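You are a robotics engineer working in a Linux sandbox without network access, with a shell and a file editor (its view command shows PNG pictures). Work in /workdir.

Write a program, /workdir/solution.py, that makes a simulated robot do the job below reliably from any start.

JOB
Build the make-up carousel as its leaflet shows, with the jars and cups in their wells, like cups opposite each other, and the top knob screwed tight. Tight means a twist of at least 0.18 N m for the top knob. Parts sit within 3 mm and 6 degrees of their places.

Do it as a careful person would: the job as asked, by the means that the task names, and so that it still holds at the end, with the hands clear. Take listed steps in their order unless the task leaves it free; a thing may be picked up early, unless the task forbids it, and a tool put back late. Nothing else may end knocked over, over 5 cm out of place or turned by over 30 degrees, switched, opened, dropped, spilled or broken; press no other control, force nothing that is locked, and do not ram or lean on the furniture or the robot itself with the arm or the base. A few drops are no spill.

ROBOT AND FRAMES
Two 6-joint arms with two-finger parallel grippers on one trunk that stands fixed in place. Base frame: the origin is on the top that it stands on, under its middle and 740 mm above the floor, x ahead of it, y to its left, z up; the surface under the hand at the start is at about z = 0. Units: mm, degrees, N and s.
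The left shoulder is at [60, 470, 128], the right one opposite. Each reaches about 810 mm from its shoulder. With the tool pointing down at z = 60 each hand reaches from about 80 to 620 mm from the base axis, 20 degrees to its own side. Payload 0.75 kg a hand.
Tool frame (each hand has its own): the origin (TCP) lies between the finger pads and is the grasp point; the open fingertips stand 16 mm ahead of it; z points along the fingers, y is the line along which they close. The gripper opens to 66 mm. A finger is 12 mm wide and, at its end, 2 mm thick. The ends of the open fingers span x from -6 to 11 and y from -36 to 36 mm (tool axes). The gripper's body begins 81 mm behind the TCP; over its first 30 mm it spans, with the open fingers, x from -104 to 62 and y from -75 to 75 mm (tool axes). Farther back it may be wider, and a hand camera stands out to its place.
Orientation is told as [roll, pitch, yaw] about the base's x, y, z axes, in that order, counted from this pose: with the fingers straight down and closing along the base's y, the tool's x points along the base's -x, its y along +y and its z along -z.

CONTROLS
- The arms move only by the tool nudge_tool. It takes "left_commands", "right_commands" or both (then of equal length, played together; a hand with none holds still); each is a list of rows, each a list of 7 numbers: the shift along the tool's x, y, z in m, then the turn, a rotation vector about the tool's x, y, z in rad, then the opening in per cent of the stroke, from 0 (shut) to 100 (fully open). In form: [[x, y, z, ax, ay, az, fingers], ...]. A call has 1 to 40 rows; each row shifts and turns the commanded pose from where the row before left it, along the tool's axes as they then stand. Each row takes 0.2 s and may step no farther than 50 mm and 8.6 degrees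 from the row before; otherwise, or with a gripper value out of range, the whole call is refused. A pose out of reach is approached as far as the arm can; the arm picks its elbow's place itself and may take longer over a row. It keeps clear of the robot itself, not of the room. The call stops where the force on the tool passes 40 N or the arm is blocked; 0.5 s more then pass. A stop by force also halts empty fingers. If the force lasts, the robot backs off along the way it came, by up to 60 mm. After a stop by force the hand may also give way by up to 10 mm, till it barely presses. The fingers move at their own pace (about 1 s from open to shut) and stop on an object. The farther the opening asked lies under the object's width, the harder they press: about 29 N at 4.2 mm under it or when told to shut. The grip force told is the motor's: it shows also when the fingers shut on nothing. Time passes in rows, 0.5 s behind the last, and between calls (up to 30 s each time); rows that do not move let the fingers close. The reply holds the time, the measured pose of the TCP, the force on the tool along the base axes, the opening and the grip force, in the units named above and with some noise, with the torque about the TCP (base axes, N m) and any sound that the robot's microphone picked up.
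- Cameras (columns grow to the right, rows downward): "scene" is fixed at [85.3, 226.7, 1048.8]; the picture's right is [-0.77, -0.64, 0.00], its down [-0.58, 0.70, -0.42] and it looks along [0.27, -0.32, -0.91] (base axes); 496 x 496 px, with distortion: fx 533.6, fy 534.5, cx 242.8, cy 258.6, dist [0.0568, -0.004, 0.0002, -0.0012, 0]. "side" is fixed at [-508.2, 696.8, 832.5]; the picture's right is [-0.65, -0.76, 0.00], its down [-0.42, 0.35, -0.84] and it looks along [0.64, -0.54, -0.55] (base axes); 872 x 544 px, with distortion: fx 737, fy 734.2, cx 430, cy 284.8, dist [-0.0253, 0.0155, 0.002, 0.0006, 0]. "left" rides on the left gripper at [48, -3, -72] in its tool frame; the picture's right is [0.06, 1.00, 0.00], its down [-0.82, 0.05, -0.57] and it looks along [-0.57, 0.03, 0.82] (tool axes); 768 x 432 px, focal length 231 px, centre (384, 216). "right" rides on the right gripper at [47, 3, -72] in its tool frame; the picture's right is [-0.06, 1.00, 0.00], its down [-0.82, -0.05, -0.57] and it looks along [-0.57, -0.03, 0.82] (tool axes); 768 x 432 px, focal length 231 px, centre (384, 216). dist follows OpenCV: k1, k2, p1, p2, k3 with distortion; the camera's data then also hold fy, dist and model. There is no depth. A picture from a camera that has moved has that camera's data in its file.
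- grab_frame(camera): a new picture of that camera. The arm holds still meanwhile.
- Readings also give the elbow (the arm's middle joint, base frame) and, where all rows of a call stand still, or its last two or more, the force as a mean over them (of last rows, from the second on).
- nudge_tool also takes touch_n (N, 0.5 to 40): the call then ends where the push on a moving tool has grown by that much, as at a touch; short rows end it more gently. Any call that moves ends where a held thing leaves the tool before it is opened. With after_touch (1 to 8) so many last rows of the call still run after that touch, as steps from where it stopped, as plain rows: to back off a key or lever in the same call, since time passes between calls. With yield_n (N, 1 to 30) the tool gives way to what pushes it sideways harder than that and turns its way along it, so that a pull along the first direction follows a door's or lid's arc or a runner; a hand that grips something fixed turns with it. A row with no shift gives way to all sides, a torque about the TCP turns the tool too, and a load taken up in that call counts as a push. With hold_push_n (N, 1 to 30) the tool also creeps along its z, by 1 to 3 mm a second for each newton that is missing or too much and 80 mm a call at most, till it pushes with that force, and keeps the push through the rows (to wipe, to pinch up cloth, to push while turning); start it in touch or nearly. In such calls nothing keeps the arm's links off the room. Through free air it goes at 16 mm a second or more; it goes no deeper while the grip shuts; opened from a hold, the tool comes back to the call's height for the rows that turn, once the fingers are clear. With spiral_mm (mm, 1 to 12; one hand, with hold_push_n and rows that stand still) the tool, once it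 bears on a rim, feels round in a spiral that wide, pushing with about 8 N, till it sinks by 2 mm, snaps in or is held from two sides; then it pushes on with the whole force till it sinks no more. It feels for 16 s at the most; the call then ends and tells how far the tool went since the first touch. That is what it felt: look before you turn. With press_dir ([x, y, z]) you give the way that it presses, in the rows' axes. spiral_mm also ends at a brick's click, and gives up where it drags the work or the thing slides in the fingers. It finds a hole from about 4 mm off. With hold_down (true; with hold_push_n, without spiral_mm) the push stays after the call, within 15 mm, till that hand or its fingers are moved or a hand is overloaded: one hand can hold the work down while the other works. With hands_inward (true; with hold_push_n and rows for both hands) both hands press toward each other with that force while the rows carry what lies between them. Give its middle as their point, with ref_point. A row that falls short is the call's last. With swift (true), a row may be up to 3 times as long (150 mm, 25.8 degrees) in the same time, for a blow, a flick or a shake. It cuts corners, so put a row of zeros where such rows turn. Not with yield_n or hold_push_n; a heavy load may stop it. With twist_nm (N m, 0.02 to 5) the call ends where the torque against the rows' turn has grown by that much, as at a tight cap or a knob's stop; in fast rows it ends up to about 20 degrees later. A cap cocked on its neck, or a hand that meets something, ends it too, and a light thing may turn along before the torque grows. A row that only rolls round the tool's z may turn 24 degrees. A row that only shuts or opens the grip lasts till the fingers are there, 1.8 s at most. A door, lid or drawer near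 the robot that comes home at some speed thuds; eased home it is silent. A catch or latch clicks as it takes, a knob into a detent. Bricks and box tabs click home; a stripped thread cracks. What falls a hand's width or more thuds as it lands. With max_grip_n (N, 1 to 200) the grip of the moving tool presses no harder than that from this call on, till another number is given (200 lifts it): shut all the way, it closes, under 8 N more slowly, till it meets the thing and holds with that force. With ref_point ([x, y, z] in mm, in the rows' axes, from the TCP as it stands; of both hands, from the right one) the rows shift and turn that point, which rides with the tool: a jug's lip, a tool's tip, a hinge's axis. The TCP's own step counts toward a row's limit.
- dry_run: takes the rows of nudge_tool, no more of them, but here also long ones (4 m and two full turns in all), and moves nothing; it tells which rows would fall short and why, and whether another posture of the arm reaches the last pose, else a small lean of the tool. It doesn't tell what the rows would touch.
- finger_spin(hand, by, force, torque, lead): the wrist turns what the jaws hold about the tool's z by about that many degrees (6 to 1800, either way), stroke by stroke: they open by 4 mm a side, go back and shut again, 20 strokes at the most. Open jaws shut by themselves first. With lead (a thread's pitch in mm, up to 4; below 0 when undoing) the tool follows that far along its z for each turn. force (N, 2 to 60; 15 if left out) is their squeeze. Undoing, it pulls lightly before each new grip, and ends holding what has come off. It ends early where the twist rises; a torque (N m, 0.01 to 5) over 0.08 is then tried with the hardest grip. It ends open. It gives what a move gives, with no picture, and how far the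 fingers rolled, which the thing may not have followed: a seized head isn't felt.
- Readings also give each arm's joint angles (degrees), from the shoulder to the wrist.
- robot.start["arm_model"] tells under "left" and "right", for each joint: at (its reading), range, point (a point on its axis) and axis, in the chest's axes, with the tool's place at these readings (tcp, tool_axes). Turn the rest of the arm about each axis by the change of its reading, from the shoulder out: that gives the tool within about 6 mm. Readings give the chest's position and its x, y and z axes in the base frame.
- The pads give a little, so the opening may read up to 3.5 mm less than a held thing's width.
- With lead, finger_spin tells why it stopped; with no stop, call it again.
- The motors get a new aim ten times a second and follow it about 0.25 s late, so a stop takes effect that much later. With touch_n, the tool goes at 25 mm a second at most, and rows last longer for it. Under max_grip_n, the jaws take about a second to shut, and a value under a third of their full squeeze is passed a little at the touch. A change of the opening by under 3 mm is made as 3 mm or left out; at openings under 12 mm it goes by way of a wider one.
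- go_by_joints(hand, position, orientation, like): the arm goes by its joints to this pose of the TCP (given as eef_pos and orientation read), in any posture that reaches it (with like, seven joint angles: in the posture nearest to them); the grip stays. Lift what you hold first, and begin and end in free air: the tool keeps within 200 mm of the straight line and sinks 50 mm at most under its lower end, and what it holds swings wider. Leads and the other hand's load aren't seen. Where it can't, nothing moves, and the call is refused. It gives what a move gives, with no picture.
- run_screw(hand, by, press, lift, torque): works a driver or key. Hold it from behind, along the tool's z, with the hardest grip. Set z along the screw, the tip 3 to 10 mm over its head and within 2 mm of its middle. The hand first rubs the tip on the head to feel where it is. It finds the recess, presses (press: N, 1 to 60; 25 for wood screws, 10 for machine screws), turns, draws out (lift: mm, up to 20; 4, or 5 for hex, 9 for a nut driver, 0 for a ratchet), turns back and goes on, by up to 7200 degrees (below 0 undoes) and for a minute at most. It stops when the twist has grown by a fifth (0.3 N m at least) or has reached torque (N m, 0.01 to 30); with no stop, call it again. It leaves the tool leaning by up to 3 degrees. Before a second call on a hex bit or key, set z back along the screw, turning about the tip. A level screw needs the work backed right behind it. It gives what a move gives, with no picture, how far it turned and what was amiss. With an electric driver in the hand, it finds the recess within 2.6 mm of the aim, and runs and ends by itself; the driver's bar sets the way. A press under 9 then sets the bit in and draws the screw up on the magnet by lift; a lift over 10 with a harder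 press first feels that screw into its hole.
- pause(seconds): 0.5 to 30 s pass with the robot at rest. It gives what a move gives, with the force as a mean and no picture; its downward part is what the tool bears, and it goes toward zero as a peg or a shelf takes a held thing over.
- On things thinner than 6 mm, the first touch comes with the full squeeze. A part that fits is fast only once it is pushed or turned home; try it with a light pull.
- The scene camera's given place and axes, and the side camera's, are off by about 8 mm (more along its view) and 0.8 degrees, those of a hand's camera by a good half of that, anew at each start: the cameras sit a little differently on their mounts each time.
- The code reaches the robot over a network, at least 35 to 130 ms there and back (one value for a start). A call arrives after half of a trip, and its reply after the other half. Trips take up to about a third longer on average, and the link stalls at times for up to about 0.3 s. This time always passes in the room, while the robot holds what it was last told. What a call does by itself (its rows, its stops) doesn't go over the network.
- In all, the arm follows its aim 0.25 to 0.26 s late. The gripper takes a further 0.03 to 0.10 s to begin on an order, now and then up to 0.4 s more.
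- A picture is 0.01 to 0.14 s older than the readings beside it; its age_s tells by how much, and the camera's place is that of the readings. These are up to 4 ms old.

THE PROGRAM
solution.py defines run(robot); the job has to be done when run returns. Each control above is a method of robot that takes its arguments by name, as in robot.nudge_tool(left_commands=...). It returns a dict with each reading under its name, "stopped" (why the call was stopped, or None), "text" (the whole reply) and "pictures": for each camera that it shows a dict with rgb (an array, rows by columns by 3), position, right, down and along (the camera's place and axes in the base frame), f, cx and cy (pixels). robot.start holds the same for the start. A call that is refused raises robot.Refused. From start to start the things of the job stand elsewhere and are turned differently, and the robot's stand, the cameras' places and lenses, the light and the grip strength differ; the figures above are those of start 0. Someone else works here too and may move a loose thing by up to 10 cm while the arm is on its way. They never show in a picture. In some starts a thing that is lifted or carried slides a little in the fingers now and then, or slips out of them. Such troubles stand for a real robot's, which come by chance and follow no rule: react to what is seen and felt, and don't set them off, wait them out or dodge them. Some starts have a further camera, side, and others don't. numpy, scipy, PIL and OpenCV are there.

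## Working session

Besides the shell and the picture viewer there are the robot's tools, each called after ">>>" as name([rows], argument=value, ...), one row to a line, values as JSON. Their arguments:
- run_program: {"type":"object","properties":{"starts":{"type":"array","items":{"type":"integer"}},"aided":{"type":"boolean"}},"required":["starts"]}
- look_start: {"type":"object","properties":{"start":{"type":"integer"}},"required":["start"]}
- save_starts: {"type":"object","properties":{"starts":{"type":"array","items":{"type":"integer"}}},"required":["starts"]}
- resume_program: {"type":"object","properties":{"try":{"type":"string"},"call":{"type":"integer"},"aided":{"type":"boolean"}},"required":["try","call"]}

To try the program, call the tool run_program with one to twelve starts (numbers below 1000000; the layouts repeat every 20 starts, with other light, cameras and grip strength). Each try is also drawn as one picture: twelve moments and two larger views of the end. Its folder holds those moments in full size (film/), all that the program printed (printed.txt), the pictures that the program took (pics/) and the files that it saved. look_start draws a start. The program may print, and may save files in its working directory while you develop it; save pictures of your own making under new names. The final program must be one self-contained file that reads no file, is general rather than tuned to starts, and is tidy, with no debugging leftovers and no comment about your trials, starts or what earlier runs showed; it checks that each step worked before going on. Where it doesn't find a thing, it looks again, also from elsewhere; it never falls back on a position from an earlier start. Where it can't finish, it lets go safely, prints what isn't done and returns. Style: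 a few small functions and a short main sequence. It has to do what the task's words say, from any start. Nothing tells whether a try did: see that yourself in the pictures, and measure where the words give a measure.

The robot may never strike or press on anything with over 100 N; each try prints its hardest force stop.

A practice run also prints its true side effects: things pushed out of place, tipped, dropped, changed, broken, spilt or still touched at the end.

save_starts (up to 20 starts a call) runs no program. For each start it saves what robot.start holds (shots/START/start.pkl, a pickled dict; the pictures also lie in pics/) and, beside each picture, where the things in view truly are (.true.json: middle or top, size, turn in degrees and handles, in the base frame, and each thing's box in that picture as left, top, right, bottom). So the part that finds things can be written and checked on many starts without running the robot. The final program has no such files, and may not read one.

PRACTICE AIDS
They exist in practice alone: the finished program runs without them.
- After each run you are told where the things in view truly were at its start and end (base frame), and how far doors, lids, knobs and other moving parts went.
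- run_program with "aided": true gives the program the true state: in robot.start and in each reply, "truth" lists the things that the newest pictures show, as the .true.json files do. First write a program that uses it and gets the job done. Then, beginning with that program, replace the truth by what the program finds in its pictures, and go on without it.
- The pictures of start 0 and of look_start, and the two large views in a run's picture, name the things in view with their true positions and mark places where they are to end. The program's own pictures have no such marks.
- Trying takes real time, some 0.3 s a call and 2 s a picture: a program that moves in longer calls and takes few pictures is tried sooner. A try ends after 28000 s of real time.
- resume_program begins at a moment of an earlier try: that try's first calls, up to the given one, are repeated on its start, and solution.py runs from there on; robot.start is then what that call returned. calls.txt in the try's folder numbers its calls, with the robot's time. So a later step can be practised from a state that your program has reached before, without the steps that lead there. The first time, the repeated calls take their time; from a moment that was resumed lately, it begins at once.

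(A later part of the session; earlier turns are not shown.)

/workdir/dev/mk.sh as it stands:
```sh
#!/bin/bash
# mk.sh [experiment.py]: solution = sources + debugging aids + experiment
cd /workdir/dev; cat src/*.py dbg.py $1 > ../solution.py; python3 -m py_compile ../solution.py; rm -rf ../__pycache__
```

```bash
cd /workdir/dev; ./mk.sh; cat src/g_bench.py src/h_handle.py src/c_xleaflet.py
```

```text
# ---------------------------------------------------------------- the bench

SIDES = {'left': 1, 'right': -1}
HIGH = 215      # at this height the fingers pass over the whole carousel
ROBOT = np.vstack([arc(55 if z < 60 else 35, z, 0, (min(0, 130 - z) / 3, 0), 24) for z in range(10, 500, 20)] +
                  [arc(110 if z < 20 else 90, z, 0, SHOULDER * (1, y), 48) for z in range(10, 170, 16) for y in (1, -1)])[:, :3]


def fixtures(mat):
    """Points to keep off: the robot's own feet, the leaflet behind the mat and the box to its left."""
    (_, right), (back, left) = mat
    leaflet = [(back + 2 + z / 2, y, z) for z in range(0, 290, 15) for y in np.arange(right + 130, left - 130, 15)]
    return np.vstack([ROBOT, leaflet, block((200, left + 22, 0), (550, left + 200, 90))])


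class Bench:
    """The arms, and what they know of the table: its mat and fixtures, the loose parts and those built in."""

    def __init__(self, robot):
        self.arms = [Arm(robot, side) for side in SIDES]
        self.mat, self.fixtures, self.loose, self.built = None, ROBOT, [], []
        self.site = None        # where the foot is to stand
        self.failures = 0       # of the present step

    @property
    def base(self):
        """The uppermost disc of the build."""
        return [thing for thing in self.built if isinstance(thing.part, Disc)][-1]

    def obstacles(self, but=None):
        return np.vstack([self.fixtures] + [thing.surface() for thing in self.loose + self.built if thing is not but])

    def shift(self, pose, things):
        """Notes that the base, and these things with it, have gone to this pose."""
        change = pose @ inv(self.base.pose)
        for thing in things:
            thing.pose = change @ thing.pose

    def upper(self):
        """The base, its load and whatever has fallen onto it."""
        base = self.base
        offsets = {thing: thing.middle() - base.pose[:3, 3] for thing in self.loose}
        fallen = [thing for thing, offset in offsets.items() if norm(offset[:2]) < base.part.radius and offset[2] > 0]
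        return self.built[self.built.index(base):] + fallen

    def off_axis(self, thing):
        return norm(thing.surface()[:, :2] - self.base.pose[:2, 3], axis=1).min()

    def loaded(self):
        return not any(lacks(self.built, part) for part in LOADS[self.base.part])

    def vacant(self, part):
        return [seat for seat in SEATS[part] if all(norm((self.base.pose @ seat - thing.pose)[:3, 3]) > 6 for thing in self.built)]

    def book(self, thing, seats):
        """Books the thing as built in if it is in one of the seats; tells whether it is."""
        for seat in seats:
            miss = gap(thing.pose, self.base.pose @ seat)
            if norm(miss[:2]) < 3 and miss[2] + tilt(thing.pose) / 3.5 < 3:
                self.built.append(Thing(thing.part, upright(thing.pose, thing.pose[2, 3] - miss[2])))
                return True
        return False

    def fit_base(self, views, guess):
        """Fits the base near the guess, leaving out what its load hides."""
        base, *load = self.upper()
        for view, thing in itertools.product(views, load):
            view.cover(carried(guess @ inv(base.pose), thing.surface()))
        fit = best_fit(views, base.part, guess, [4, 4, .6, .3, .3, 5], (5 * X, 5 * Y, 8 * YAW))
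        for view in views:
            view.place()
        return fit

    def accept(self, fit):
        """Takes the build's place from a fit of its base; tells whether the fit is good enough for that."""
        if good := fit.support > .38 and fit.seen > .15:
            self.shift(upright(fit.pose, self.base.pose[2, 3]), self.built)
        return good

    def sight_base(self, view):
        return self.accept(self.fit_base([view], self.base.pose))

    def seek_base(self, views):
        """Measures the build's place anew when it may have been pushed or turned."""
        part, pose, fits = self.base.part, self.base.pose, []
        field = edge_field(plan_view(views, pose[2, 3] + 12))
        places = [pose[:2, 3]] + [place for _, place in matches(field, arc(part.radius, 0, 0, count=90), .25)]
        for place, turn in itertools.product(places, range(-45, 45, 15)):
            guess = nudged(pose, np.r_[place - pose[:2, 3], 0, 0, 0, turn])
            if norm(place - pose[:2, 3]) < 120 and (near := views_of(part.patch(guess)[0], views)):
                fits.append(self.fit_base(near, guess))
        if fits := [fit for fit in fits if fit.support > SURE]:
            self.accept(max(fits, key=lambda fit: fit.support))

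    def park(self, arm):
        home = pointing((310, 380 * SIDES[arm.side], HIGH + 20), 0)
        if norm(gap(home, arm.pose)) > 25:
            travel(arm, home, self.obstacles())

    def reach(self, arm, tool):
        """Takes the tool to this pose, with the other arm out of the way."""
        self.park(self.arms[arm is self.arms[0]])
        travel(arm, tool, self.obstacles())

    def spots(self, part, room, but=None):
        """Places where the part stands level with this much room round its middle, and how much they have."""
        low, high = self.mat
        places = TABLE[::3, ::3].reshape(-1, 2)
        places = places[(places > [120, low[1]]).all(1) & (places < high).all(1)]
        space = KDTree(self.obstacles(but)[:, :2]).query(places)[0]
        level = abs(np.maximum(low - places, places - high).max(1)) > part.radius + 8
        places, space = places[level & (space > room)], space[level & (space > room)]
        return np.c_[places, floor_at(self.mat, places)], space


def tour(bench, arm, tools):
    """Pictures from these poses, high over the table."""
    arm.opening = 66
    bench.reach(arm, tools[0])
    views = [arm.look()]
    for tool in tools[1:]:
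        arm.move(tool)
        views.append(arm.look())
    return views


def lookouts(arm, yaw):
    places = (175, 310), (150, 110), (135, -10), (280, 110), (410, 110), (410, 340), (280, 340)
    return [pointing((x, y * SIDES[arm.side], HIGH), yaw) for x, y in places]


def all_round(arm, point):
    """Tool poses, all unlike, from which the camera sees the point."""
    tools = []
    for yaw, lean, roll, height in ((-135, 0, 10, 0), (-80, 20, -15, 0), (-25, -10, 15, 30), (25, 25, -15, 0),
                                    (80, 0, 15, 30), (135, 12, -10, 0)):
        tool = pointing((0, 0, HIGH + height), bearing(point - arm.pivots[0]) + yaw, lean) @ frame(turn=(roll, 0, 0))
        camera = tool @ arm.mount
        ray = camera[:3, :3] @ [0, -.45, 1]
        tool[:2, 3] = (point - camera[:3, 3] - ray * (point[2] - camera[2, 3]) / ray[2])[:2]
        tools.append(tool)
    return tools


def tiers_in(views):
    return [fit for view in views for part in (LARGE, SMALL) if (fit := sight_tier(view, part))]


def learn(bench, views):
    """Learns from the tiers how arms and cameras really sit, then where the mat, the leaflet and the box are."""
    sightings = tiers_in(views)
    for arm in bench.arms:
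        seen = [fit.pose[:3, 3] for fit in sightings if fit.view.arm is arm]
        if not seen:
            raise Trouble(f'the {arm.side} camera finds no tier')
        around = tour(bench, arm, all_round(arm, min(seen, key=lambda place: norm(place - arm.pivots[0]))))
        sightings += tiers_in(around)
        views += around
    tiers, _ = calibrate(bench.arms, sightings)
    for view in views:
        view.place()
    fits = [best_fit([view], part, pose, [8, 8, 2, .7, .7, 2], (6 * X, 6 * Y, 12 * Y)) for view in views for part, pose in tiers.items()]
    sightings = [fit for fit in fits if fit.support > .6 and fit.seen > .45]
    if any(sum(fit.view.arm is arm for fit in sightings) < 4 for arm in bench.arms) or calibrate(bench.arms, sightings)[1] > 1.5:
        raise Trouble('the pictures of the tiers do not agree')
    for arm in bench.arms:
        arm.white += np.median(np.vstack([fit.view.tints(fit.part.patch(fit.pose)[0])
                                          for fit in sightings if fit.view.arm is arm]), 0)
    for view in views:
        view.place()
    bench.mat = find_mat(views)
    bench.fixtures = fixtures(bench.mat)


def overhead(bench):
    """Pictures of the build from four sides; after a failure the other arm takes them."""
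    arm, axis = bench.arms[bench.failures % 2], bench.base.pose[:3, 3]
    yaws = bearing(axis - arm.pivots[0]) + np.array([-135, -45, 45, 135])
    return tour(bench, arm, [pointing((*axis[:2], HIGH), yaw) @ frame((40, 0, 0)) for yaw in yaws])


def recount(bench, views):
    """Books anew what is in the base's seats: it may have turned unseen, or have lost some of its load."""
    def misfit(pose):
        """How far the jars or cups are from wells; they hide the wells, and so tell best how the base is turned."""
        return sum(min(6, *(norm((pose @ seat - fit.pose)[:3, 3]) for seat in SEATS[fit.part])) for fit in fits if fit.part is not DIVIDER)

    bench.seek_base(views)
    base, load = bench.base, LOADS[bench.base.part]
    fits = [examine(views, part, base.pose @ spin(turn) @ SEATS[part][0]) for part in load for turn in range(0, 360, 6)]
    fits = sorted(filter(None, fits), key=lambda fit: -fit.support)
    base.pose = min((base.pose @ spin(turn) for turn in sorted(range(-90, 90), key=abs)), key=misfit)
    bench.built = [thing for thing in bench.built if thing.part not in load]
    for fit in fits:
        bench.book(fit, bench.vacant(fit.part))


def survey(bench, yaws):
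    """Finds where all parts are; while some are missing, it looks again with the cameras turned."""
    loose = []
    for yaw in yaws:
        views, close = [view for arm in bench.arms for view in tour(bench, arm, lookouts(arm, yaw))], []
        if bench.mat is None:
            learn(bench, views)
        if bench.built:
            bench.seek_base(views)
            close = overhead(bench)
            if yaw == yaws[0] and not bench.loaded():
                recount(bench, close)
        bench.loose = loose = locate(views, close, bench.mat, bench.fixtures, bench.built + loose)[len(bench.built):]
        if len(bench.built + loose) == COUNT:
            break


# ---------------------------------------------------------------- handling a part

APPROACH = 45       # the height from which the hand comes down on a part


def cramped(thing):
    """Whether the thing has fallen onto the build; there it is taken with the fingers barely open, at need with their very tips."""
    return tilt(thing.pose) > 30 and thing.middle()[2] > 32


def gape(thing, grasp):
    span = thing.part.span(grasp)
    return span + 9 if cramped(thing) else np.clip(54, span + 14, span + 24)


def takes(bench, thing, leans):
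    """The ways to take hold of the thing: score, arm and grasp (the tool's pose in the thing's frame)."""
    part, obstacles, ways = thing.part, bench.obstacles(thing), []
    for arm, grasp, rise in itertools.product(bench.arms, part.grasps(leans), {0, part.width / 8 * cramped(thing)}):
        cost = tilt(grasp @ DOWN) / 10 + norm(thing.pose[:3, 3] - arm.pivots[0]) / 500 + 3 * rise
        tools, opening = [raised(thing.pose @ spin(turn) @ grasp, rise) for turn in part.spins], gape(thing, grasp)
        ways.append(best((ease(arm, [tool, raised(tool, APPROACH)], opening, obstacles) - cost, arm, inv(thing.pose) @ tool)
                         for tool in tools))
    return sorted(filter(None, ways), key=lambda way: -way[0])


def transfer(ways, part, paths, obstacles):
    """The best plan to take a part in one of the ways and bring it along one of the paths (lists of its poses):
    score, arm, grasp, the path's number and the part's turn about its own axis."""
    plan = None
    for score, arm, grasp in ways:
        if plan is None or plan[0] < score - 1:
            plan = best([plan] + [(score + ease(arm, [pose @ spin(turn) @ grasp for pose in path], part.span(grasp) + 6, obstacles),
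                                   arm, grasp, number, turn) for number, path in enumerate(paths) for turn in part.turns])
    return plan


def sight(view, thing):
    """Measures anew where a thing rests; tells whether the view shows it there."""
    part, level = thing.part, tilt(thing.pose) < 1 and not isinstance(thing.part, Disc)
    spread = [4, 4, .2 if part is DIVIDER and level else 1.5] + ([.5, .5, 4] if level else [4, 4, 4])
    fit = freer = best_fit([view], part, thing.pose, spread)
    for _ in range(2 * int(fit.support < SURE)):        # it may lean on the mat's edge
        freer = best_fit([view], part, freer.pose, [4, 4, 3, 10, 10, 4], (10 * ROLL, 10 * PITCH))
    if freer.support > max(fit.support + .2, .7):
        fit, level = freer, level and tilt(freer.pose) < 8
    if shown := fit.support > (.35 if part.tint is GREY else .5) and fit.seen > .3:     # dark parts hardly show on the mat
        thing.pose = upright(fit.pose, fit.pose[2, 3]) if level else fit.pose
    return shown


def hover(bench, arm, thing, grasp):
    """Takes the open hand over the thing and looks at it; tells whether it is turned as it was thought to be."""
    arm.opening = gape(thing, grasp)
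    bench.reach(arm, raised(thing.pose @ grasp, APPROACH))
    view, thought = arm.look(), thing.pose
    if not sight(view, thing):
        raise Trouble(f'the {thing.part.name} is no longer there')
    if thing.part.mouth and view.shows_reversed(thing):
        thing.pose = thing.pose @ thing.part.resting((0, 180, 0))
    return norm(gap(thing.pose, thought)[3:]) < 15


def pick(bench, arm, thing, grasp):
    """From over the thing, comes down on it, watching it, shuts the fingers on it and lifts it."""
    part = thing.part
    arm.move(raised(thing.pose @ grasp, 25), 20)
    arm.settle(raised(thing.pose @ grasp, 14), 1.2)
    if not sight(arm.look(), thing):
        raise Trouble(f'the {part.name} is no longer there')
    arm.move(thing.pose @ grasp, 5)
    arm.grip(0, part.squeeze)
    if not arm.grips(part.span(grasp)):
        raise Trouble(f'the fingers did not get the {part.name}')
    arm.hold(thing, grasp)
    bench.loose.remove(thing)
    arm.move(raised(arm.pose, 25), 8)


def sight_held(arm):
    """Measures how the part sits in the fingers, in which it may have slid or pivoted. Gives the view, less what it hides."""
    view, pad, gripped = arm.look(), arm.pose @ frame(PAD), frame(-PAD) @ arm.held
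    slips = itertools.product((0, 4, 8, 12), (0, -12, 12, -24, 24) if arm.part is DIVIDER else [0])
    poses = [raised(pad @ frame(turn=(0, pivot, 0)) @ gripped, -slide) for slide, pivot in slips]
    fits = [best_fit([view], arm.part, pose, [2, 2, 2, 3, 3, 3], [np.r_[3 * pad[:3, 0], 0, 0, 0]]) for pose in poses]
    fit = max(fits, key=lambda fit: fit.support - .018 * norm(gap(fit.pose @ inv(gripped), pad)))
    if not arm.grips():
        raise Trouble(f'the {arm.part.name} has slipped')
    if fit.support > .5:
        arm.held = inv(arm.pose) @ fit.pose
    view.cover(carried(arm.pose @ arm.held, arm.part.surface()))
    return view


def release(arm, rise):
    """Lets go and lifts the hand. Gives the thing as it was left."""
    thing = Thing(arm.part, arm.pose @ arm.held)
    arm.grip(arm.width + 9)
    arm.hold(None)
    arm.move(raised(arm.pose, rise), 15)
    return thing


def set_down(bench, arm, goal):
    """Puts what the arm holds on the table."""
    bench.reach(arm, raised(goal, 12) @ inv(arm.held))
    sight_held(arm)
    arm.move(raised(goal, 5) @ inv(arm.held), 4)
    arm.press = arm.part.weight
    arm.move(raised(goal, -1.5) @ inv(arm.held), 3)
    arm.press = 0
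    thing = release(arm, APPROACH + 10)
    thing.pose = frame((*(thing.pose - goal)[:2, 3], 0)) @ goal
    bench.loose.append(thing)
    if not sight(arm.look(), thing):
        raise Trouble(f'the {thing.part.name} does not rest where it was put')


def turning(bench, thing, grasp, turns):
    """The best arm and grasp to take a built thing through these turns, after their score."""
    obstacles, opening = bench.obstacles(thing), thing.part.width + 12
    tools = [[thing.pose @ turn @ spin(start) @ grasp for turn in turns] for start in range(0, 360, 10)]
    plan = best((ease(arm, way + [raised(way[-1], APPROACH)], opening, obstacles), arm, inv(thing.pose) @ way[0])
                for arm in bench.arms for way in tools)
    if plan is None:
        raise Trouble(f'no hand can turn the {thing.part.name}')
    return plan


def turn_tier(bench, angle):
    tier = bench.base
    high = raised(*tier.part.grasps([0]), 4)        # the palm stays off the post
    _, arm, grasp = turning(bench, tier, high, [spin(0), spin(angle / 2), spin(angle)])
    arm.opening = tier.part.width + 14
    bench.reach(arm, raised(tier.pose @ grasp, 100))
    if not bench.sight_base(arm.look()):
        raise Trouble('the carousel is no longer there')
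    arm.move(raised(tier.pose @ grasp, 25), 20)
    arm.settle(raised(tier.pose @ grasp, 15), 1)
    arm.move(tier.pose @ grasp, 5)
    arm.grip(0)
    bench.shift(tier.pose @ spin(angle), bench.upper())
    arm.move(tier.pose @ grasp)
    arm.grip(tier.part.width + 12)
    arm.move(raised(arm.pose, 100), 15)
    if not bench.sight_base(arm.look()):
        raise Trouble('the tier did not turn as meant')


def open_places(bench, part, but):
    """A few roomy places, well apart, to put the part down on; those midway between the arms come first."""
    places, space = bench.spots(part, part.radius + 25, but)
    chosen, midway = [], (abs(places[:, :2] - [335, 0]) < [50, 6]).all(1)
    for place in places[np.argsort(norm(places - [340, 0, 0], axis=1) / 8 - np.minimum(space, part.radius + 60) - 40 * midway)]:
        if len(chosen) < 8 and all(norm(place - other) > 60 for other in chosen):
            chosen.append(place)
    return [frame(place) for place in chosen]


def onto_table(bench, thing, ways):
    """The best arm, grasp and goal to put the thing on an open place, or None: upright if a hand can do that, if possible
    where both hands reach it; else on its side, if possible so that it can be stood up from there."""
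    def hands(goal, leans):
        return len({arm for score, arm, _ in takes(bench, Thing(part, goal), leans) if score > -10})

    part, places = thing.part, open_places(bench, thing.part, thing)
    standing = [place @ spin(yaw) for place in places for yaw in range(0, part.turns[1], 45)]
    lying = [place @ part.resting((0, 90, 0), yaw) for place in places for yaw in range(0, 360, 45) if tilt(thing.pose) > 30]
    shared, handy = (goal for goal in standing if hands(goal, part.leans) == 2), (goal for goal in lying if hands(goal, (-45, 45)))
    for goals in map(list, (shared, standing, handy, lying)):
        if plan := transfer(ways, part, [[goal, raised(goal, APPROACH)] for goal in goals], bench.obstacles(thing)):
            _, arm, grasp, number, turn = plan
            return arm, grasp, goals[number] @ spin(turn)


def pushes(bench, thing):
    """The ways to push the thing into free room with shut fingers: score, arm, and the tool's poses on its way."""
    obstacles, points = bench.obstacles(thing), thing.surface()
    for heading, aside in itertools.product(range(0, 360, 20), (0, -.5, .5)):
        course = frame(thing.middle(), (0, 0, heading))
        back, side, _ = carried(inv(course), points).min(0)
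        way = carried(course, [(back + ahead, aside * side, 0) for ahead in (-16, 15, 50)])
        way[:, 2] = max(points[:, 2].min(), *floor_at(bench.mat, way[:, :2])) + 18
        halfway, moved = points + 25 * course[:3, 0], points + 50 * course[:3, 0]
        room = min(distance_matrix(moved, obstacles).min(), 3 * distance_matrix(halfway, obstacles).min(), 25)
        if room > 10 and (moved[:, 2] > floor_at(bench.mat, moved[:, :2]) - 4).all():
            for arm, yaw in itertools.product(bench.arms, range(0, 360, 90)):
                tools = [pointing(place, heading + yaw) for place in way]
                yield ease(arm, tools, 0, obstacles) + room / 3 - 3 * abs(aside), arm, tools


def untangle(bench, things):
    """Pushes one of the things away from the others."""
    if plan := best(push for thing in things for push in pushes(bench, thing)):
        _, arm, (first, _, last) = plan
        arm.opening = 0
        bench.reach(arm, raised(first, APPROACH))
        for tool in first, last, raised(last, APPROACH):
            arm.move(tool, 5)


def rearrange(bench, thing):
    """Moves a thing that cannot be built in from where it is; one that lies on the large tier is first turned to the front.
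    If no hand can take it, a neighbour is moved off; if that cannot be done either, it is pushed free."""
    def distance(other):
        return -99 if other is thing else norm(other.surface() - thing.middle(), axis=1).min()

    angle = bearing(thing.middle() - bench.base.pose[:3, 3])
    if bench.base.part is LARGE and thing in bench.upper() and thing.part in LOADS[LARGE] and abs(angle) > 75:
        return turn_tier(bench, -np.clip(angle, -130, 130))
    for other in sorted(bench.loose, key=distance):
        if distance(other) < 100 and (plan := onto_table(bench, other, takes(bench, other, range(-150, 151, 15)))):
            arm, grasp, goal = plan
            if distance(Thing(other.part, goal)) > distance(other) + 20:
                if hover(bench, arm, other, grasp):
                    pick(bench, arm, other, grasp)
                    set_down(bench, arm, goal)
                return
    untangle(bench, [other for other in bench.loose if distance(other) < thing.part.radius + 10])
    raise Trouble(f'no hand could take the {thing.part.name} as it lay')


# ---------------------------------------------------------------- the leaflet

PRESS = 3       # a part is aimed this much under its seat


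def heights(*values):
    return [frame((0, 0, value)) for value in values]


def around(radius, first, count):
    return [spin(first + 360 / count * i) @ frame((radius, 0, 4)) for i in range(count)]


def descent(entry, end=-PRESS):
    """The way onto the post or into a well that begins this high over the seat."""
    return heights(entry + 5, max(entry - 11, end), end)


# A divider goes in outer end first; the ring slides the last of its way, as the post meets the hand; the knob gets a first turn.
SLOTTING = [frame((0, 0, up), (0, pitch, 0)) for up, pitch in ((29, 14), (17, 14), (11, 9), (4, 3), (-PRESS, 0))]
STROKE = [spin(0), spin(-85), spin(-170)]
# The parts in their order, their seats on the uppermost disc so far, and the way into a seat.
LEAFLET = [(RING, heights(14), descent(152, 64)),
           (LARGE, heights(24), descent(142, 0)),
           (DIVIDER, around(49.7, 0, 4), SLOTTING),
           (JAR, around(56, 45, 4), descent(5.4)),
           (SLEEVE, heights(62), descent(80)),
           (SMALL, heights(78), descent(64)),
           (TALL, around(43, 45, 2), descent(6.3)),
           (LOW, around(43, 135, 2), descent(6.3)),
           (COLLAR, heights(42), descent(22)),
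           (KNOB, heights(58), heights(11) + [raised(turn, -PRESS) for turn in STROKE])]
SEATS = {part: seats for part, seats, _ in LEAFLET}
LOADS = {FOOT: (), LARGE: (DIVIDER, JAR), SMALL: (TALL, LOW)}
```

>>> run_program(starts=[148,149,150,151,152,153,154,155,156,157,158,159])

```text
start 148: the program ran to its end; ended at 2187 s after 1029 calls; force stops 0; side effects: none; picture: runs/049_start148/film.png
truly, at the start (base frame, mm): carousel foot middle [437.0, -33.0, 91.0], turned -96.0 degrees; bearing ring middle [350.0, 340.0, 13.0], turned -90.0 degrees; spacer sleeve middle [478.0, 368.0, 16.0], turned -95.0 degrees; collar middle [272.0, 27.0, 13.0], turned -90.0 degrees; large tier middle [425.0, 190.0, 39.0], turned -90.0 degrees; small tier middle [440.0, -235.0, 29.0], turned -90.0 degrees; divider middle [365.0, -385.0, 31.0], turned -90.0 degrees; powder jar middle [295.0, 83.0, 23.0], turned -163.0 degrees; tall cup middle [281.0, -125.0, 27.0], turned -177.0 degrees; divider middle [410.0, -385.0, 31.0], turned -90.0 degrees; powder jar middle [280.0, 160.0, 23.0], turned -90.0 degrees; low cup middle [298.0, -215.0, 21.0], turned 171.0 degrees; divider middle [455.0, -385.0, 31.0], turned -90.0 degrees; powder jar middle [280.0, 225.0, 23.0], turned -90.0 degrees; tall cup middle [299.0, -437.0, 27.0], turned 67.0 degrees; divider middle [500.0, -385.0, 31.0], turned -90.0 degrees
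truly, at the end (base frame, mm): carousel foot middle [159.0, 5.0, 83.0], turned -148.0 degrees; bearing ring middle [159.0, 4.0, 19.0], turned 120.0 degrees; collar middle [159.0, 5.0, 148.0], turned 108.0 degrees; large tier middle [160.0, 4.0, 55.0], turned -93.0 degrees; small tier middle [160.0, 5.0, 123.0], turned -5.0 degrees; divider middle [209.0, 1.0, 48.0], turned 177.0 degrees; powder jar middle [201.0, 41.0, 42.0], turned -62.0 degrees; tall cup middle [193.0, 31.0, 125.0], turned 163.0 degrees; divider middle [163.0, 53.0, 48.0], turned -93.0 degrees; powder jar middle [196.0, -37.0, 42.0], turned -73.0 degrees; low cup middle [133.0, 37.0, 119.0], turned -97.0 degrees; divider middle [110.0, 7.0, 48.0], turned -3.0 degrees; powder jar middle [118.0, -33.0, 42.0], turned 173.0 degrees; tall cup middle [127.0, -23.0, 125.0], turned 109.0 degrees; divider middle [157.0, -45.0, 48.0], turned -93.0 degrees; powder jar middle [123.0, 46.0, 42.0], turned 8.0 degrees
 2 [0.0 0.1 3.4]
   grip 28.30 26.30
 stroke 0.70 176.95 ft 0.07
   sight #901 [0.1 -0.1 -0.8 0.0 0.0 -0.0] 0.88 1.00
   settle 2 [-0.8 -0.3 2.8]
   grip 29.00 25.80
 stroke 0.74 176.10 ft 0.06
   sight #919 [-0.1 0.6 -0.3 0.1 0.0 0.0] 0.92 1.00
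   settle 2 [0.2 0.2 3.3]
   grip 28.30 25.90
 stroke 0.76 175.80 ft 0.06
   sight #937 [-0.2 0.2 -0.8 0.1 -0.0 -0.0] 0.90 1.00
   settle 2 [-0.1 0.2 1.3]
   grip 29.00 26.40
 stroke 0.67 175.00 ft 0.04
   sight #955 [0.2 0.1 -0.5 0.0 -0.0 0.0] 0.85 1.00
   settle 2 [-0.2 -0.5 4.0]
   grip 28.50 25.70
 stroke 0.68 174.52 ft 0.06
   sight #973 [-0.1 0.1 -0.5 -0.0 -0.0 -0.0] 0.88 1.00
   settle 2 [-0.8 0.2 1.8]
   grip 29.00 26.30
 stroke 0.60 174.00 ft 0.07
   sight #991 [-0.1 0.3 -0.5 0.1 0.0 -0.0] 0.90 1.00
   settle 2 [-0.1 -0.4 1.6]
   grip 28.50 26.10
 stroke 0.81 173.45 ft 0.11
   sight #1009 [-0.2 0.2 -0.7 0.0 -0.0 -0.0] 0.90 1.00
   settle 2 [0.4 -0.4 0.9]
   grip 29.00 26.20
 stroke 2.51 172.79 ft 0.31
   sight #1024 [-0.3 0.2 -0.2 0.1 0.0 -0.0] 0.93 1.00
The carousel is built and its knob is tight.



................................................................................................................................................................................................................................................................................................................................................................................................................................................................................................................................................................................................................................................................................................................................................................................................................................................................................................................................................................................................................................................................................................................................................................................................................................................
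SUMMARY t 2186.6 cpu 192 steps 20
981#455 pick powder jar: the powder jar is no longer there
1067#505 survey 18 lacks
1376#626 held tall cup [0.0 -0.1 -3.5 -0.0 0.2 -0.0] 0.98
1524#702 held low cup [0.4 -0.4 -4.0 0.9 0.6 0.0] 0.73

start 149: the program ran to its end; ended at 1987 s after 956 calls; force stops 0; side effects: none; picture: runs/049_start149/film.png
truly, at the start (base frame, mm): carousel foot middle [450.0, 2.0, 91.0], turned -89.0 degrees; bearing ring middle [130.0, 223.0, 5.0], turned -97.0 degrees; spacer sleeve middle [440.0, 390.0, 16.0], turned -90.0 degrees; collar middle [331.0, 84.0, 13.0], turned 19.0 degrees; large tier middle [425.0, 240.0, 39.0], turned -90.0 degrees; small tier middle [397.0, -193.0, 29.0], turned 172.0 degrees; divider middle [365.0, -335.0, 31.0], turned -90.0 degrees; powder jar middle [273.0, -47.0, 23.0], turned -13.0 degrees; tall cup middle [290.0, -115.0, 27.0], turned -90.0 degrees; divider middle [410.0, -335.0, 31.0], turned -90.0 degrees; powder jar middle [280.0, 210.0, 23.0], turned -90.0 degrees; low cup middle [285.0, -196.0, 21.0], turned -160.0 degrees; divider middle [455.0, -335.0, 31.0], turned -90.0 degrees; powder jar middle [280.0, 275.0, 23.0], turned -90.0 degrees; tall cup middle [286.0, -362.0, 27.0], turned 51.0 degrees; divider middle [500.0, -335.0, 31.0], turned -90.0 degrees
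truly, at the end (base frame, mm): carousel foot middle [158.0, 1.0, 83.0], turned -37.0 degrees; bearing ring middle [158.0, 1.0, 19.0], turned -102.0 degrees; spacer sleeve middle [158.0, 0.0, 94.0], turned -175.0 degrees; collar middle [158.0, 1.0, 148.0], turned -62.0 degrees; large tier middle [158.0, 0.0, 55.0], turned 56.0 degrees; small tier middle [158.0, 1.0, 123.0], turned -124.0 degrees; divider middle [116.0, 29.0, 48.0], turned -34.0 degrees; powder jar middle [169.0, -54.0, 42.0], turned -52.0 degrees; tall cup middle [150.0, 43.0, 125.0], turned -48.0 degrees; divider middle [186.0, 42.0, 48.0], turned -124.0 degrees; powder jar middle [103.0, -11.0, 42.0], turned 161.0 degrees; low cup middle [201.0, 9.0, 119.0], turned 170.0 degrees; divider middle [130.0, -41.0, 48.0], turned 56.0 degrees; powder jar middle [212.0, 11.0, 42.0], turned -37.0 degrees; tall cup middle [167.0, -41.0, 125.0], turned 133.0 degrees; divider middle [200.0, -28.0, 48.0], turned -34.0 degrees
-0.0] 0.97 0.96
   settle 2 [0.3 0.1 0.7]
   grip 29.00 33.10
 stroke 0.59 176.79 ft 0.06
   sight #805 [-0.1 0.4 -0.4 -0.1 0.0 0.0] 0.94 0.98
   settle 2 [0.6 0.2 1.9]
   grip 28.30 33.10
 stroke 0.61 176.39 ft 0.06
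   sight #823 [-0.1 0.1 -0.8 -0.0 0.0 0.0] 0.95 0.98
   settle 2 [0.7 -0.6 0.0]
   grip 28.70 33.40
 stroke 0.59 175.62 ft 0.07
   sight #841 [0.1 -0.1 -0.3 -0.0 -0.0 0.0] 0.95 1.00
   settle 2 [0.1 0.0 2.2]
   grip 28.30 32.90
 stroke 0.61 175.27 ft 0.09
   sight #859 [-0.1 0.0 -0.9 -0.0 0.1 0.0] 0.95 0.99
   settle 3 [-0.4 -0.8 0.4]
   grip 29.00 32.70
 stroke 0.67 174.40 ft 0.06
   sight #878 [0.0 0.1 -0.4 -0.0 0.1 0.0] 0.96 1.00
   settle 2 [0.3 -0.6 1.0]
   grip 28.30 32.90
 stroke 0.63 173.99 ft 0.09
   sight #896 [0.2 0.2 -0.8 0.0 0.1 0.0] 0.94 0.99
   settle 3 [-0.1 0.0 2.1]
   grip 29.00 32.90
 stroke 0.71 173.19 ft 0.06
   sight #915 [0.5 1.2 -0.5 0.0 0.0 -0.0] 0.95 1.00
   settle 4 [-0.2 -0.8 -0.3]
   grip 28.00 33.20
 stroke 0.74 172.72 ft 0.08
   sight #935 [0.1 -0.1 -0.5 0.0 0.0 -0.0] 0.94 0.96
   settle 2 [-0.0 0.0 0.1]
   grip 28.70 33.00
 stroke 2.46 172.21 ft 0.34
   sight #951 [0.2 0.2 -0.2 0.1 -0.0 -0.0] 0.91 1.00
The carousel is built and its knob is tight.



................................................................................................................................................................................................................................................................................................................................................................................................................................................................................................................................................................................................................................................................................................................................................................................................................................................................................................................................................................................................................................................................................................................................................................................................................................................
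SUMMARY t 1987.3 cpu 158 steps 20
228#100 held foot [2.5 0.6 -2.5 0.5 -1.8 -0.1] 0.90

start 150: the program ran to its end; ended at 2085 s after 1027 calls; force stops 0; side effects: none; picture: runs/049_start150/film.png
truly, at the start (base frame, mm): carousel foot middle [390.0, 15.0, 91.0], turned -90.0 degrees; bearing ring middle [129.0, 243.0, 5.0], turned 57.0 degrees; spacer sleeve middle [383.0, 432.0, 16.0], turned 101.0 degrees; collar middle [326.0, -130.0, 13.0], turned 170.0 degrees; large tier middle [425.0, 240.0, 39.0], turned -90.0 degrees; small tier middle [433.0, -204.0, 29.0], turned 6.0 degrees; divider middle [365.0, -335.0, 31.0], turned -90.0 degrees; powder jar middle [280.0, 145.0, 23.0], turned -90.0 degrees; tall cup middle [273.0, -239.0, 27.0], turned -135.0 degrees; divider middle [410.0, -335.0, 31.0], turned -90.0 degrees; powder jar middle [280.0, 210.0, 23.0], turned -90.0 degrees; low cup middle [290.0, -183.0, 21.0], turned -90.0 degrees; divider middle [455.0, -335.0, 31.0], turned -90.0 degrees; powder jar middle [280.0, 275.0, 23.0], turned -90.0 degrees; tall cup middle [171.0, -301.0, 19.0], turned -88.0 degrees; divider middle [500.0, -335.0, 31.0], turned -90.0 degrees
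truly, at the end (base frame, mm): carousel foot middle [164.0, 5.0, 83.0], turned 163.0 degrees; bearing ring middle [164.0, 5.0, 19.0], turned 148.0 degrees; spacer sleeve middle [164.0, 5.0, 94.0], turned 26.0 degrees; collar middle [164.0, 5.0, 148.0], turned -161.0 degrees; large tier middle [165.0, 5.0, 55.0], turned -13.0 degrees; small tier middle [164.0, 4.0, 123.0], turned 79.0 degrees; divider middle [175.0, 54.0, 48.0], turned -102.0 degrees; powder jar middle [211.0, 34.0, 42.0], turned 3.0 degrees; tall cup middle [200.0, 28.0, 125.0], turned -141.0 degrees; divider middle [213.0, -6.0, 48.0], turned -12.0 degrees; powder jar middle [194.0, -43.0, 42.0], turned -107.0 degrees; low cup middle [140.0, 39.0, 119.0], turned -5.0 degrees; divider middle [114.0, 16.0, 48.0], turned -13.0 degrees; powder jar middle [117.0, -25.0, 42.0], turned 163.0 degrees; tall cup middle [129.0, -19.0, 125.0], turned -115.0 degrees; divider middle [153.0, -44.0, 48.0], turned -102.0 degrees
 0.71 176.26 ft 0.07
   sight #836 [0.1 0.2 -0.5 0.1 -0.1 -0.0] 0.93 1.00
   settle 6 [-0.2 0.4 0.0]
   grip 28.30 24.00
 stroke 0.67 175.72 ft 0.08
   sight #858 [-0.1 -0.3 -0.6 0.0 -0.1 0.0] 0.92 1.00
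   settle 3 [-0.4 -0.3 0.1]
   grip 29.00 24.50
 stroke 0.75 175.11 ft 0.08
   sight #877 [0.0 -0.4 -0.5 0.0 -0.0 0.0] 0.96 1.00
   settle 5 [-0.1 -0.5 1.0]
   grip 28.00 23.70
 stroke 0.60 174.58 ft 0.06
   sight #898 [0.0 -0.5 -0.7 0.0 -0.0 -0.0] 0.89 1.00
   settle 4 [-0.1 -0.0 0.9]
   grip 29.00 24.10
 stroke 0.71 173.88 ft 0.05
   sight #918 [-0.0 -0.3 -0.6 -0.1 -0.0 0.0] 0.91 1.00
   settle 4 [0.0 0.3 -0.1]
   grip 28.00 24.10
 stroke 0.75 173.25 ft 0.08
   sight #938 [-0.0 -0.1 -0.6 -0.1 -0.1 -0.0] 0.89 1.00
   settle 4 [-0.0 -0.3 1.7]
   grip 29.00 24.10
 stroke 0.81 172.65 ft 0.09
   sight #986 [-0.2 -0.4 -0.4 -0.0 -0.0 0.0] 0.94 1.00
   settle 2 [-0.3 0.9 1.8]
   grip 28.30 23.40
 stroke 0.68 172.29 ft 0.09
   sight #1004 [-0.1 -0.2 -0.6 -0.0 -0.1 0.0] 0.89 1.00
   settle 2 [-0.7 0.7 0.3]
   grip 29.00 23.80
 stroke 2.24 171.64 ft 0.33
   sight #1022 [0.1 0.5 -0.5 -0.1 0.0 0.0] 0.88 1.00
The carousel is built and its knob is tight.



................................................................................................................................................................................................................................................................................................................................................................................................................................................................................................................................................................................................................................................................................................................................................................................................................................................................................................................................................................................................................................................................................................................................................................................................................................................
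SUMMARY t 2084.8 cpu 164 steps 20
225#98 held foot [-5.1 -1.7 -0.3 -0.9 2.8 0.1] 0.92
1382#648 rearrange top knob [269.1 -47.5 8.0] 0.00

start 151: the program ran to its end; ended at 2288 s after 1096 calls; force stops 0; side effects: none; picture: runs/049_start151/film.png
truly, at the start (base frame, mm): carousel foot middle [390.0, 15.0, 91.0], turned -90.0 degrees; bearing ring middle [163.0, 337.0, 5.0], turned 121.0 degrees; spacer sleeve middle [424.0, 425.0, 16.0], turned -66.0 degrees; collar middle [272.0, 77.0, 13.0], turned -90.0 degrees; large tier middle [425.0, 240.0, 39.0], turned -90.0 degrees; small tier middle [440.0, -185.0, 29.0], turned -90.0 degrees; divider middle [365.0, -335.0, 31.0], turned -90.0 degrees; powder jar middle [288.0, 280.0, 23.0], turned -85.0 degrees; tall cup middle [289.0, -125.0, 27.0], turned -115.0 degrees; divider middle [410.0, -335.0, 31.0], turned -90.0 degrees; powder jar middle [275.0, 186.0, 23.0], turned -15.0 degrees; low cup middle [277.0, -214.0, 21.0], turned 10.0 degrees; divider middle [455.0, -335.0, 31.0], turned -90.0 degrees; powder jar middle [368.0, 117.0, 23.0], turned 12.0 degrees; tall cup middle [297.0, -364.0, 27.0], turned -40.0 degrees; divider middle [500.0, -335.0, 31.0], turned -90.0 degrees
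truly, at the end (base frame, mm): carousel foot middle [161.0, 6.0, 83.0], turned 170.0 degrees; bearing ring middle [162.0, 6.0, 19.0], turned 104.0 degrees; spacer sleeve middle [161.0, 6.0, 94.0], turned 138.0 degrees; collar middle [161.0, 6.0, 148.0], turned 102.0 degrees; large tier middle [162.0, 6.0, 55.0], turned -99.0 degrees; small tier middle [161.0, 5.0, 123.0], turned -8.0 degrees; divider middle [211.0, -3.0, 48.0], turned 171.0 degrees; powder jar middle [116.0, -28.0, 42.0], turned 171.0 degrees; tall cup middle [194.0, 31.0, 125.0], turned -138.0 degrees; divider middle [170.0, 54.0, 48.0], turned -99.0 degrees; powder jar middle [194.0, -40.0, 42.0], turned -29.0 degrees; low cup middle [135.0, 40.0, 119.0], turned 96.0 degrees; divider middle [113.0, 14.0, 48.0], turned -9.0 degrees; powder jar middle [207.0, 38.0, 42.0], turned -95.0 degrees; tall cup middle [126.0, -21.0, 125.0], turned -19.0 degrees; divider middle [154.0, -43.0, 48.0], turned -99.0 degrees
81 [-0.5 -0.2 -0.4 0.0 -0.0 0.0] 0.93 1.00
   settle 2 [-0.2 0.8 2.2]
   grip 28.60 33.10
 stroke 0.41 175.32 ft 0.07
   sight #999 [-0.1 0.4 -0.6 -0.0 -0.0 0.0] 0.94 0.99
   settle 2 [0.8 0.5 2.3]
   grip 28.80 33.50
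 stroke 0.48 174.77 ft 0.05
   sight #1017 [-0.1 0.0 -0.8 -0.0 0.0 0.0] 0.95 1.00
   settle 4 [0.6 -0.2 -0.1]
   grip 28.30 32.90
 stroke 0.74 173.94 ft 0.05
   sight #1037 [0.4 -0.5 -0.5 -0.0 -0.0 -0.0] 0.89 1.00
   settle 4 [-0.9 0.0 2.0]
   grip 28.70 33.10
 stroke 0.79 173.48 ft 0.07
   sight #1057 [-0.6 -0.6 -0.3 -0.0 -0.0 -0.0] 0.91 1.00
   settle 3 [0.2 0.5 -1.2]
   grip 28.70 33.10
 stroke 0.62 173.17 ft 0.06
   sight #1076 [-0.1 -0.0 -0.7 -0.1 -0.0 0.0] 0.94 1.00
   settle 3 [0.4 0.5 -0.1]
   grip 28.10 32.70
 stroke 2.33 172.46 ft 0.35
   sight #1091 [0.5 0.4 0.0 -0.0 -0.0 0.0] 0.89 1.00
The carousel is built and its knob is tight.



................................................................................................................................................................................................................................................................................................................................................................................................................................................................................................................................................................................................................................................................................................................................................................................................................................................................................................................................................................................................................................................................................................................................................................................................................................................
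SUMMARY t 2287.8 cpu 232 steps 20
260#116 insert bearing ring: the carousel is no longer there
371#175 survey 18 lacks
1036#494 held powder jar [1.4 -1.8 -4.8 -0.3 -0.2 0.0] 0.94
1055#503 powder jar x2
1136#541 held powder jar [0.4 -0.4 -2.5 0.5 0.6 -0.0] 0.87
1424#669 held tall cup [0.3 -0.1 -3.1 -0.1 -0.1 -0.0] 0.99
1610#756 held collar [-1.4 -0.8 -3.4 -3.2 4.4 -0.0] 0.91
1666#780 rearrange top knob [271.9 -48.6 8.0] 0.00

start 152: the program ran to its end; ended at 2197 s after 1006 calls; force stops 0; side effects: none; picture: runs/049_start152/film.png
truly, at the start (base frame, mm): carousel foot middle [390.0, 15.0, 91.0], turned -90.0 degrees; bearing ring middle [350.0, 390.0, 13.0], turned -90.0 degrees; spacer sleeve middle [455.0, 416.0, 16.0], turned 8.0 degrees; collar middle [334.0, -122.0, 13.0], turned -49.0 degrees; large tier middle [425.0, 240.0, 39.0], turned -90.0 degrees; small tier middle [440.0, -185.0, 29.0], turned -90.0 degrees; divider middle [365.0, -335.0, 31.0], turned -90.0 degrees; powder jar middle [273.0, 119.0, 23.0], turned -87.0 degrees; tall cup middle [280.0, -109.0, 27.0], turned -117.0 degrees; divider middle [410.0, -335.0, 31.0], turned -90.0 degrees; powder jar middle [280.0, 210.0, 23.0], turned -90.0 degrees; low cup middle [322.0, -270.0, 21.0], turned -92.0 degrees; divider middle [455.0, -335.0, 31.0], turned -90.0 degrees; powder jar middle [288.0, 263.0, 23.0], turned -46.0 degrees; tall cup middle [108.0, -307.0, 19.0], turned 19.0 degrees; divider middle [500.0, -335.0, 31.0], turned -90.0 degrees
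truly, at the end (base frame, mm): carousel foot middle [157.0, 6.0, 83.0], turned 164.0 degrees; bearing ring middle [157.0, 7.0, 19.0], turned 105.0 degrees; spacer sleeve middle [158.0, 6.0, 94.0], turned -155.0 degrees; collar middle [158.0, 6.0, 148.0], turned -16.0 degrees; large tier middle [158.0, 6.0, 55.0], turned -13.0 degrees; small tier middle [157.0, 7.0, 123.0], turned -13.0 degrees; divider middle [169.0, 56.0, 48.0], turned -103.0 degrees; powder jar middle [187.0, -42.0, 42.0], turned -85.0 degrees; tall cup middle [135.0, 44.0, 125.0], turned -35.0 degrees; divider middle [206.0, -5.0, 48.0], turned -13.0 degrees; powder jar middle [205.0, 36.0, 42.0], turned -158.0 degrees; low cup middle [194.0, 30.0, 119.0], turned -99.0 degrees; divider middle [109.0, 18.0, 48.0], turned -13.0 degrees; powder jar middle [335.0, 283.0, 23.0], turned -61.0 degrees; tall cup middle [180.0, -29.0, 125.0], turned -119.0 degrees; divider middle [146.0, -43.0, 48.0], turned -103.0 degrees
0.8 2.5]
   grip 29.00 33.10
 stroke 0.59 175.92 ft 0.07
   sight #840 [-0.2 0.1 -0.3 0.1 -0.1 0.0] 0.93 1.00
   settle 3 [0.2 0.2 2.3]
   grip 28.30 33.00
 stroke 0.57 175.58 ft 0.08
   sight #859 [0.1 0.2 -0.6 0.1 -0.2 0.0] 0.93 1.00
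   settle 2 [-0.0 0.2 -0.6]
   grip 28.80 32.60
 stroke 0.74 175.02 ft 0.07
   sight #877 [0.0 0.3 -0.7 0.1 -0.1 0.0] 0.92 1.00
   settle 2 [0.7 0.1 1.4]
   grip 28.20 32.70
 stroke 0.60 174.28 ft 0.07
   sight #895 [-0.0 -0.3 -0.6 0.1 -0.1 0.0] 0.89 1.00
   settle 5 [0.1 0.7 1.7]
   grip 29.00 33.20
 stroke 0.59 173.70 ft 0.05
   sight #916 [-0.2 0.2 -0.6 0.1 -0.2 0.0] 0.96 1.00
   settle 4 [0.1 -0.2 3.0]
   grip 28.20 33.20
 stroke 0.43 173.10 ft 0.09
   sight #936 [-0.1 0.4 -0.7 0.1 -0.1 0.0] 0.95 1.00
   settle 2 [0.1 -0.5 -0.3]
   grip 28.80 33.10
 stroke 0.79 172.43 ft 0.07
   sight #954 [0.1 -0.1 -0.5 0.1 -0.1 0.0] 0.96 1.00
   settle 2 [0.0 -0.7 0.7]
   grip 28.00 33.00
 stroke 0.81 171.88 ft 0.08
   sight #983 [-0.3 0.3 -0.5 0.2 -0.1 -0.0] 0.95 1.00
   settle 2 [0.5 -0.0 0.7]
   grip 28.80 32.60
 stroke 2.22 171.42 ft 0.32
   sight #1001 [0.5 -0.1 -0.4 0.1 -0.0 0.0] 0.89 1.00
The carousel is built and its knob is tight.



................................................................................................................................................................................................................................................................................................................................................................................................................................................................................................................................................................................................................................................................................................................................................................................................................................................................................................................................................................................................................................................................................................................................................................................................................................................
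SUMMARY t 2197.2 cpu 296 steps 20
792#358 pick powder jar: the powder jar is no longer there
878#408 survey 18 lacks

start 153: the program ran to its end; ended at 1981 s after 980 calls; force stops 0; side effects: none; picture: runs/049_start153/film.png
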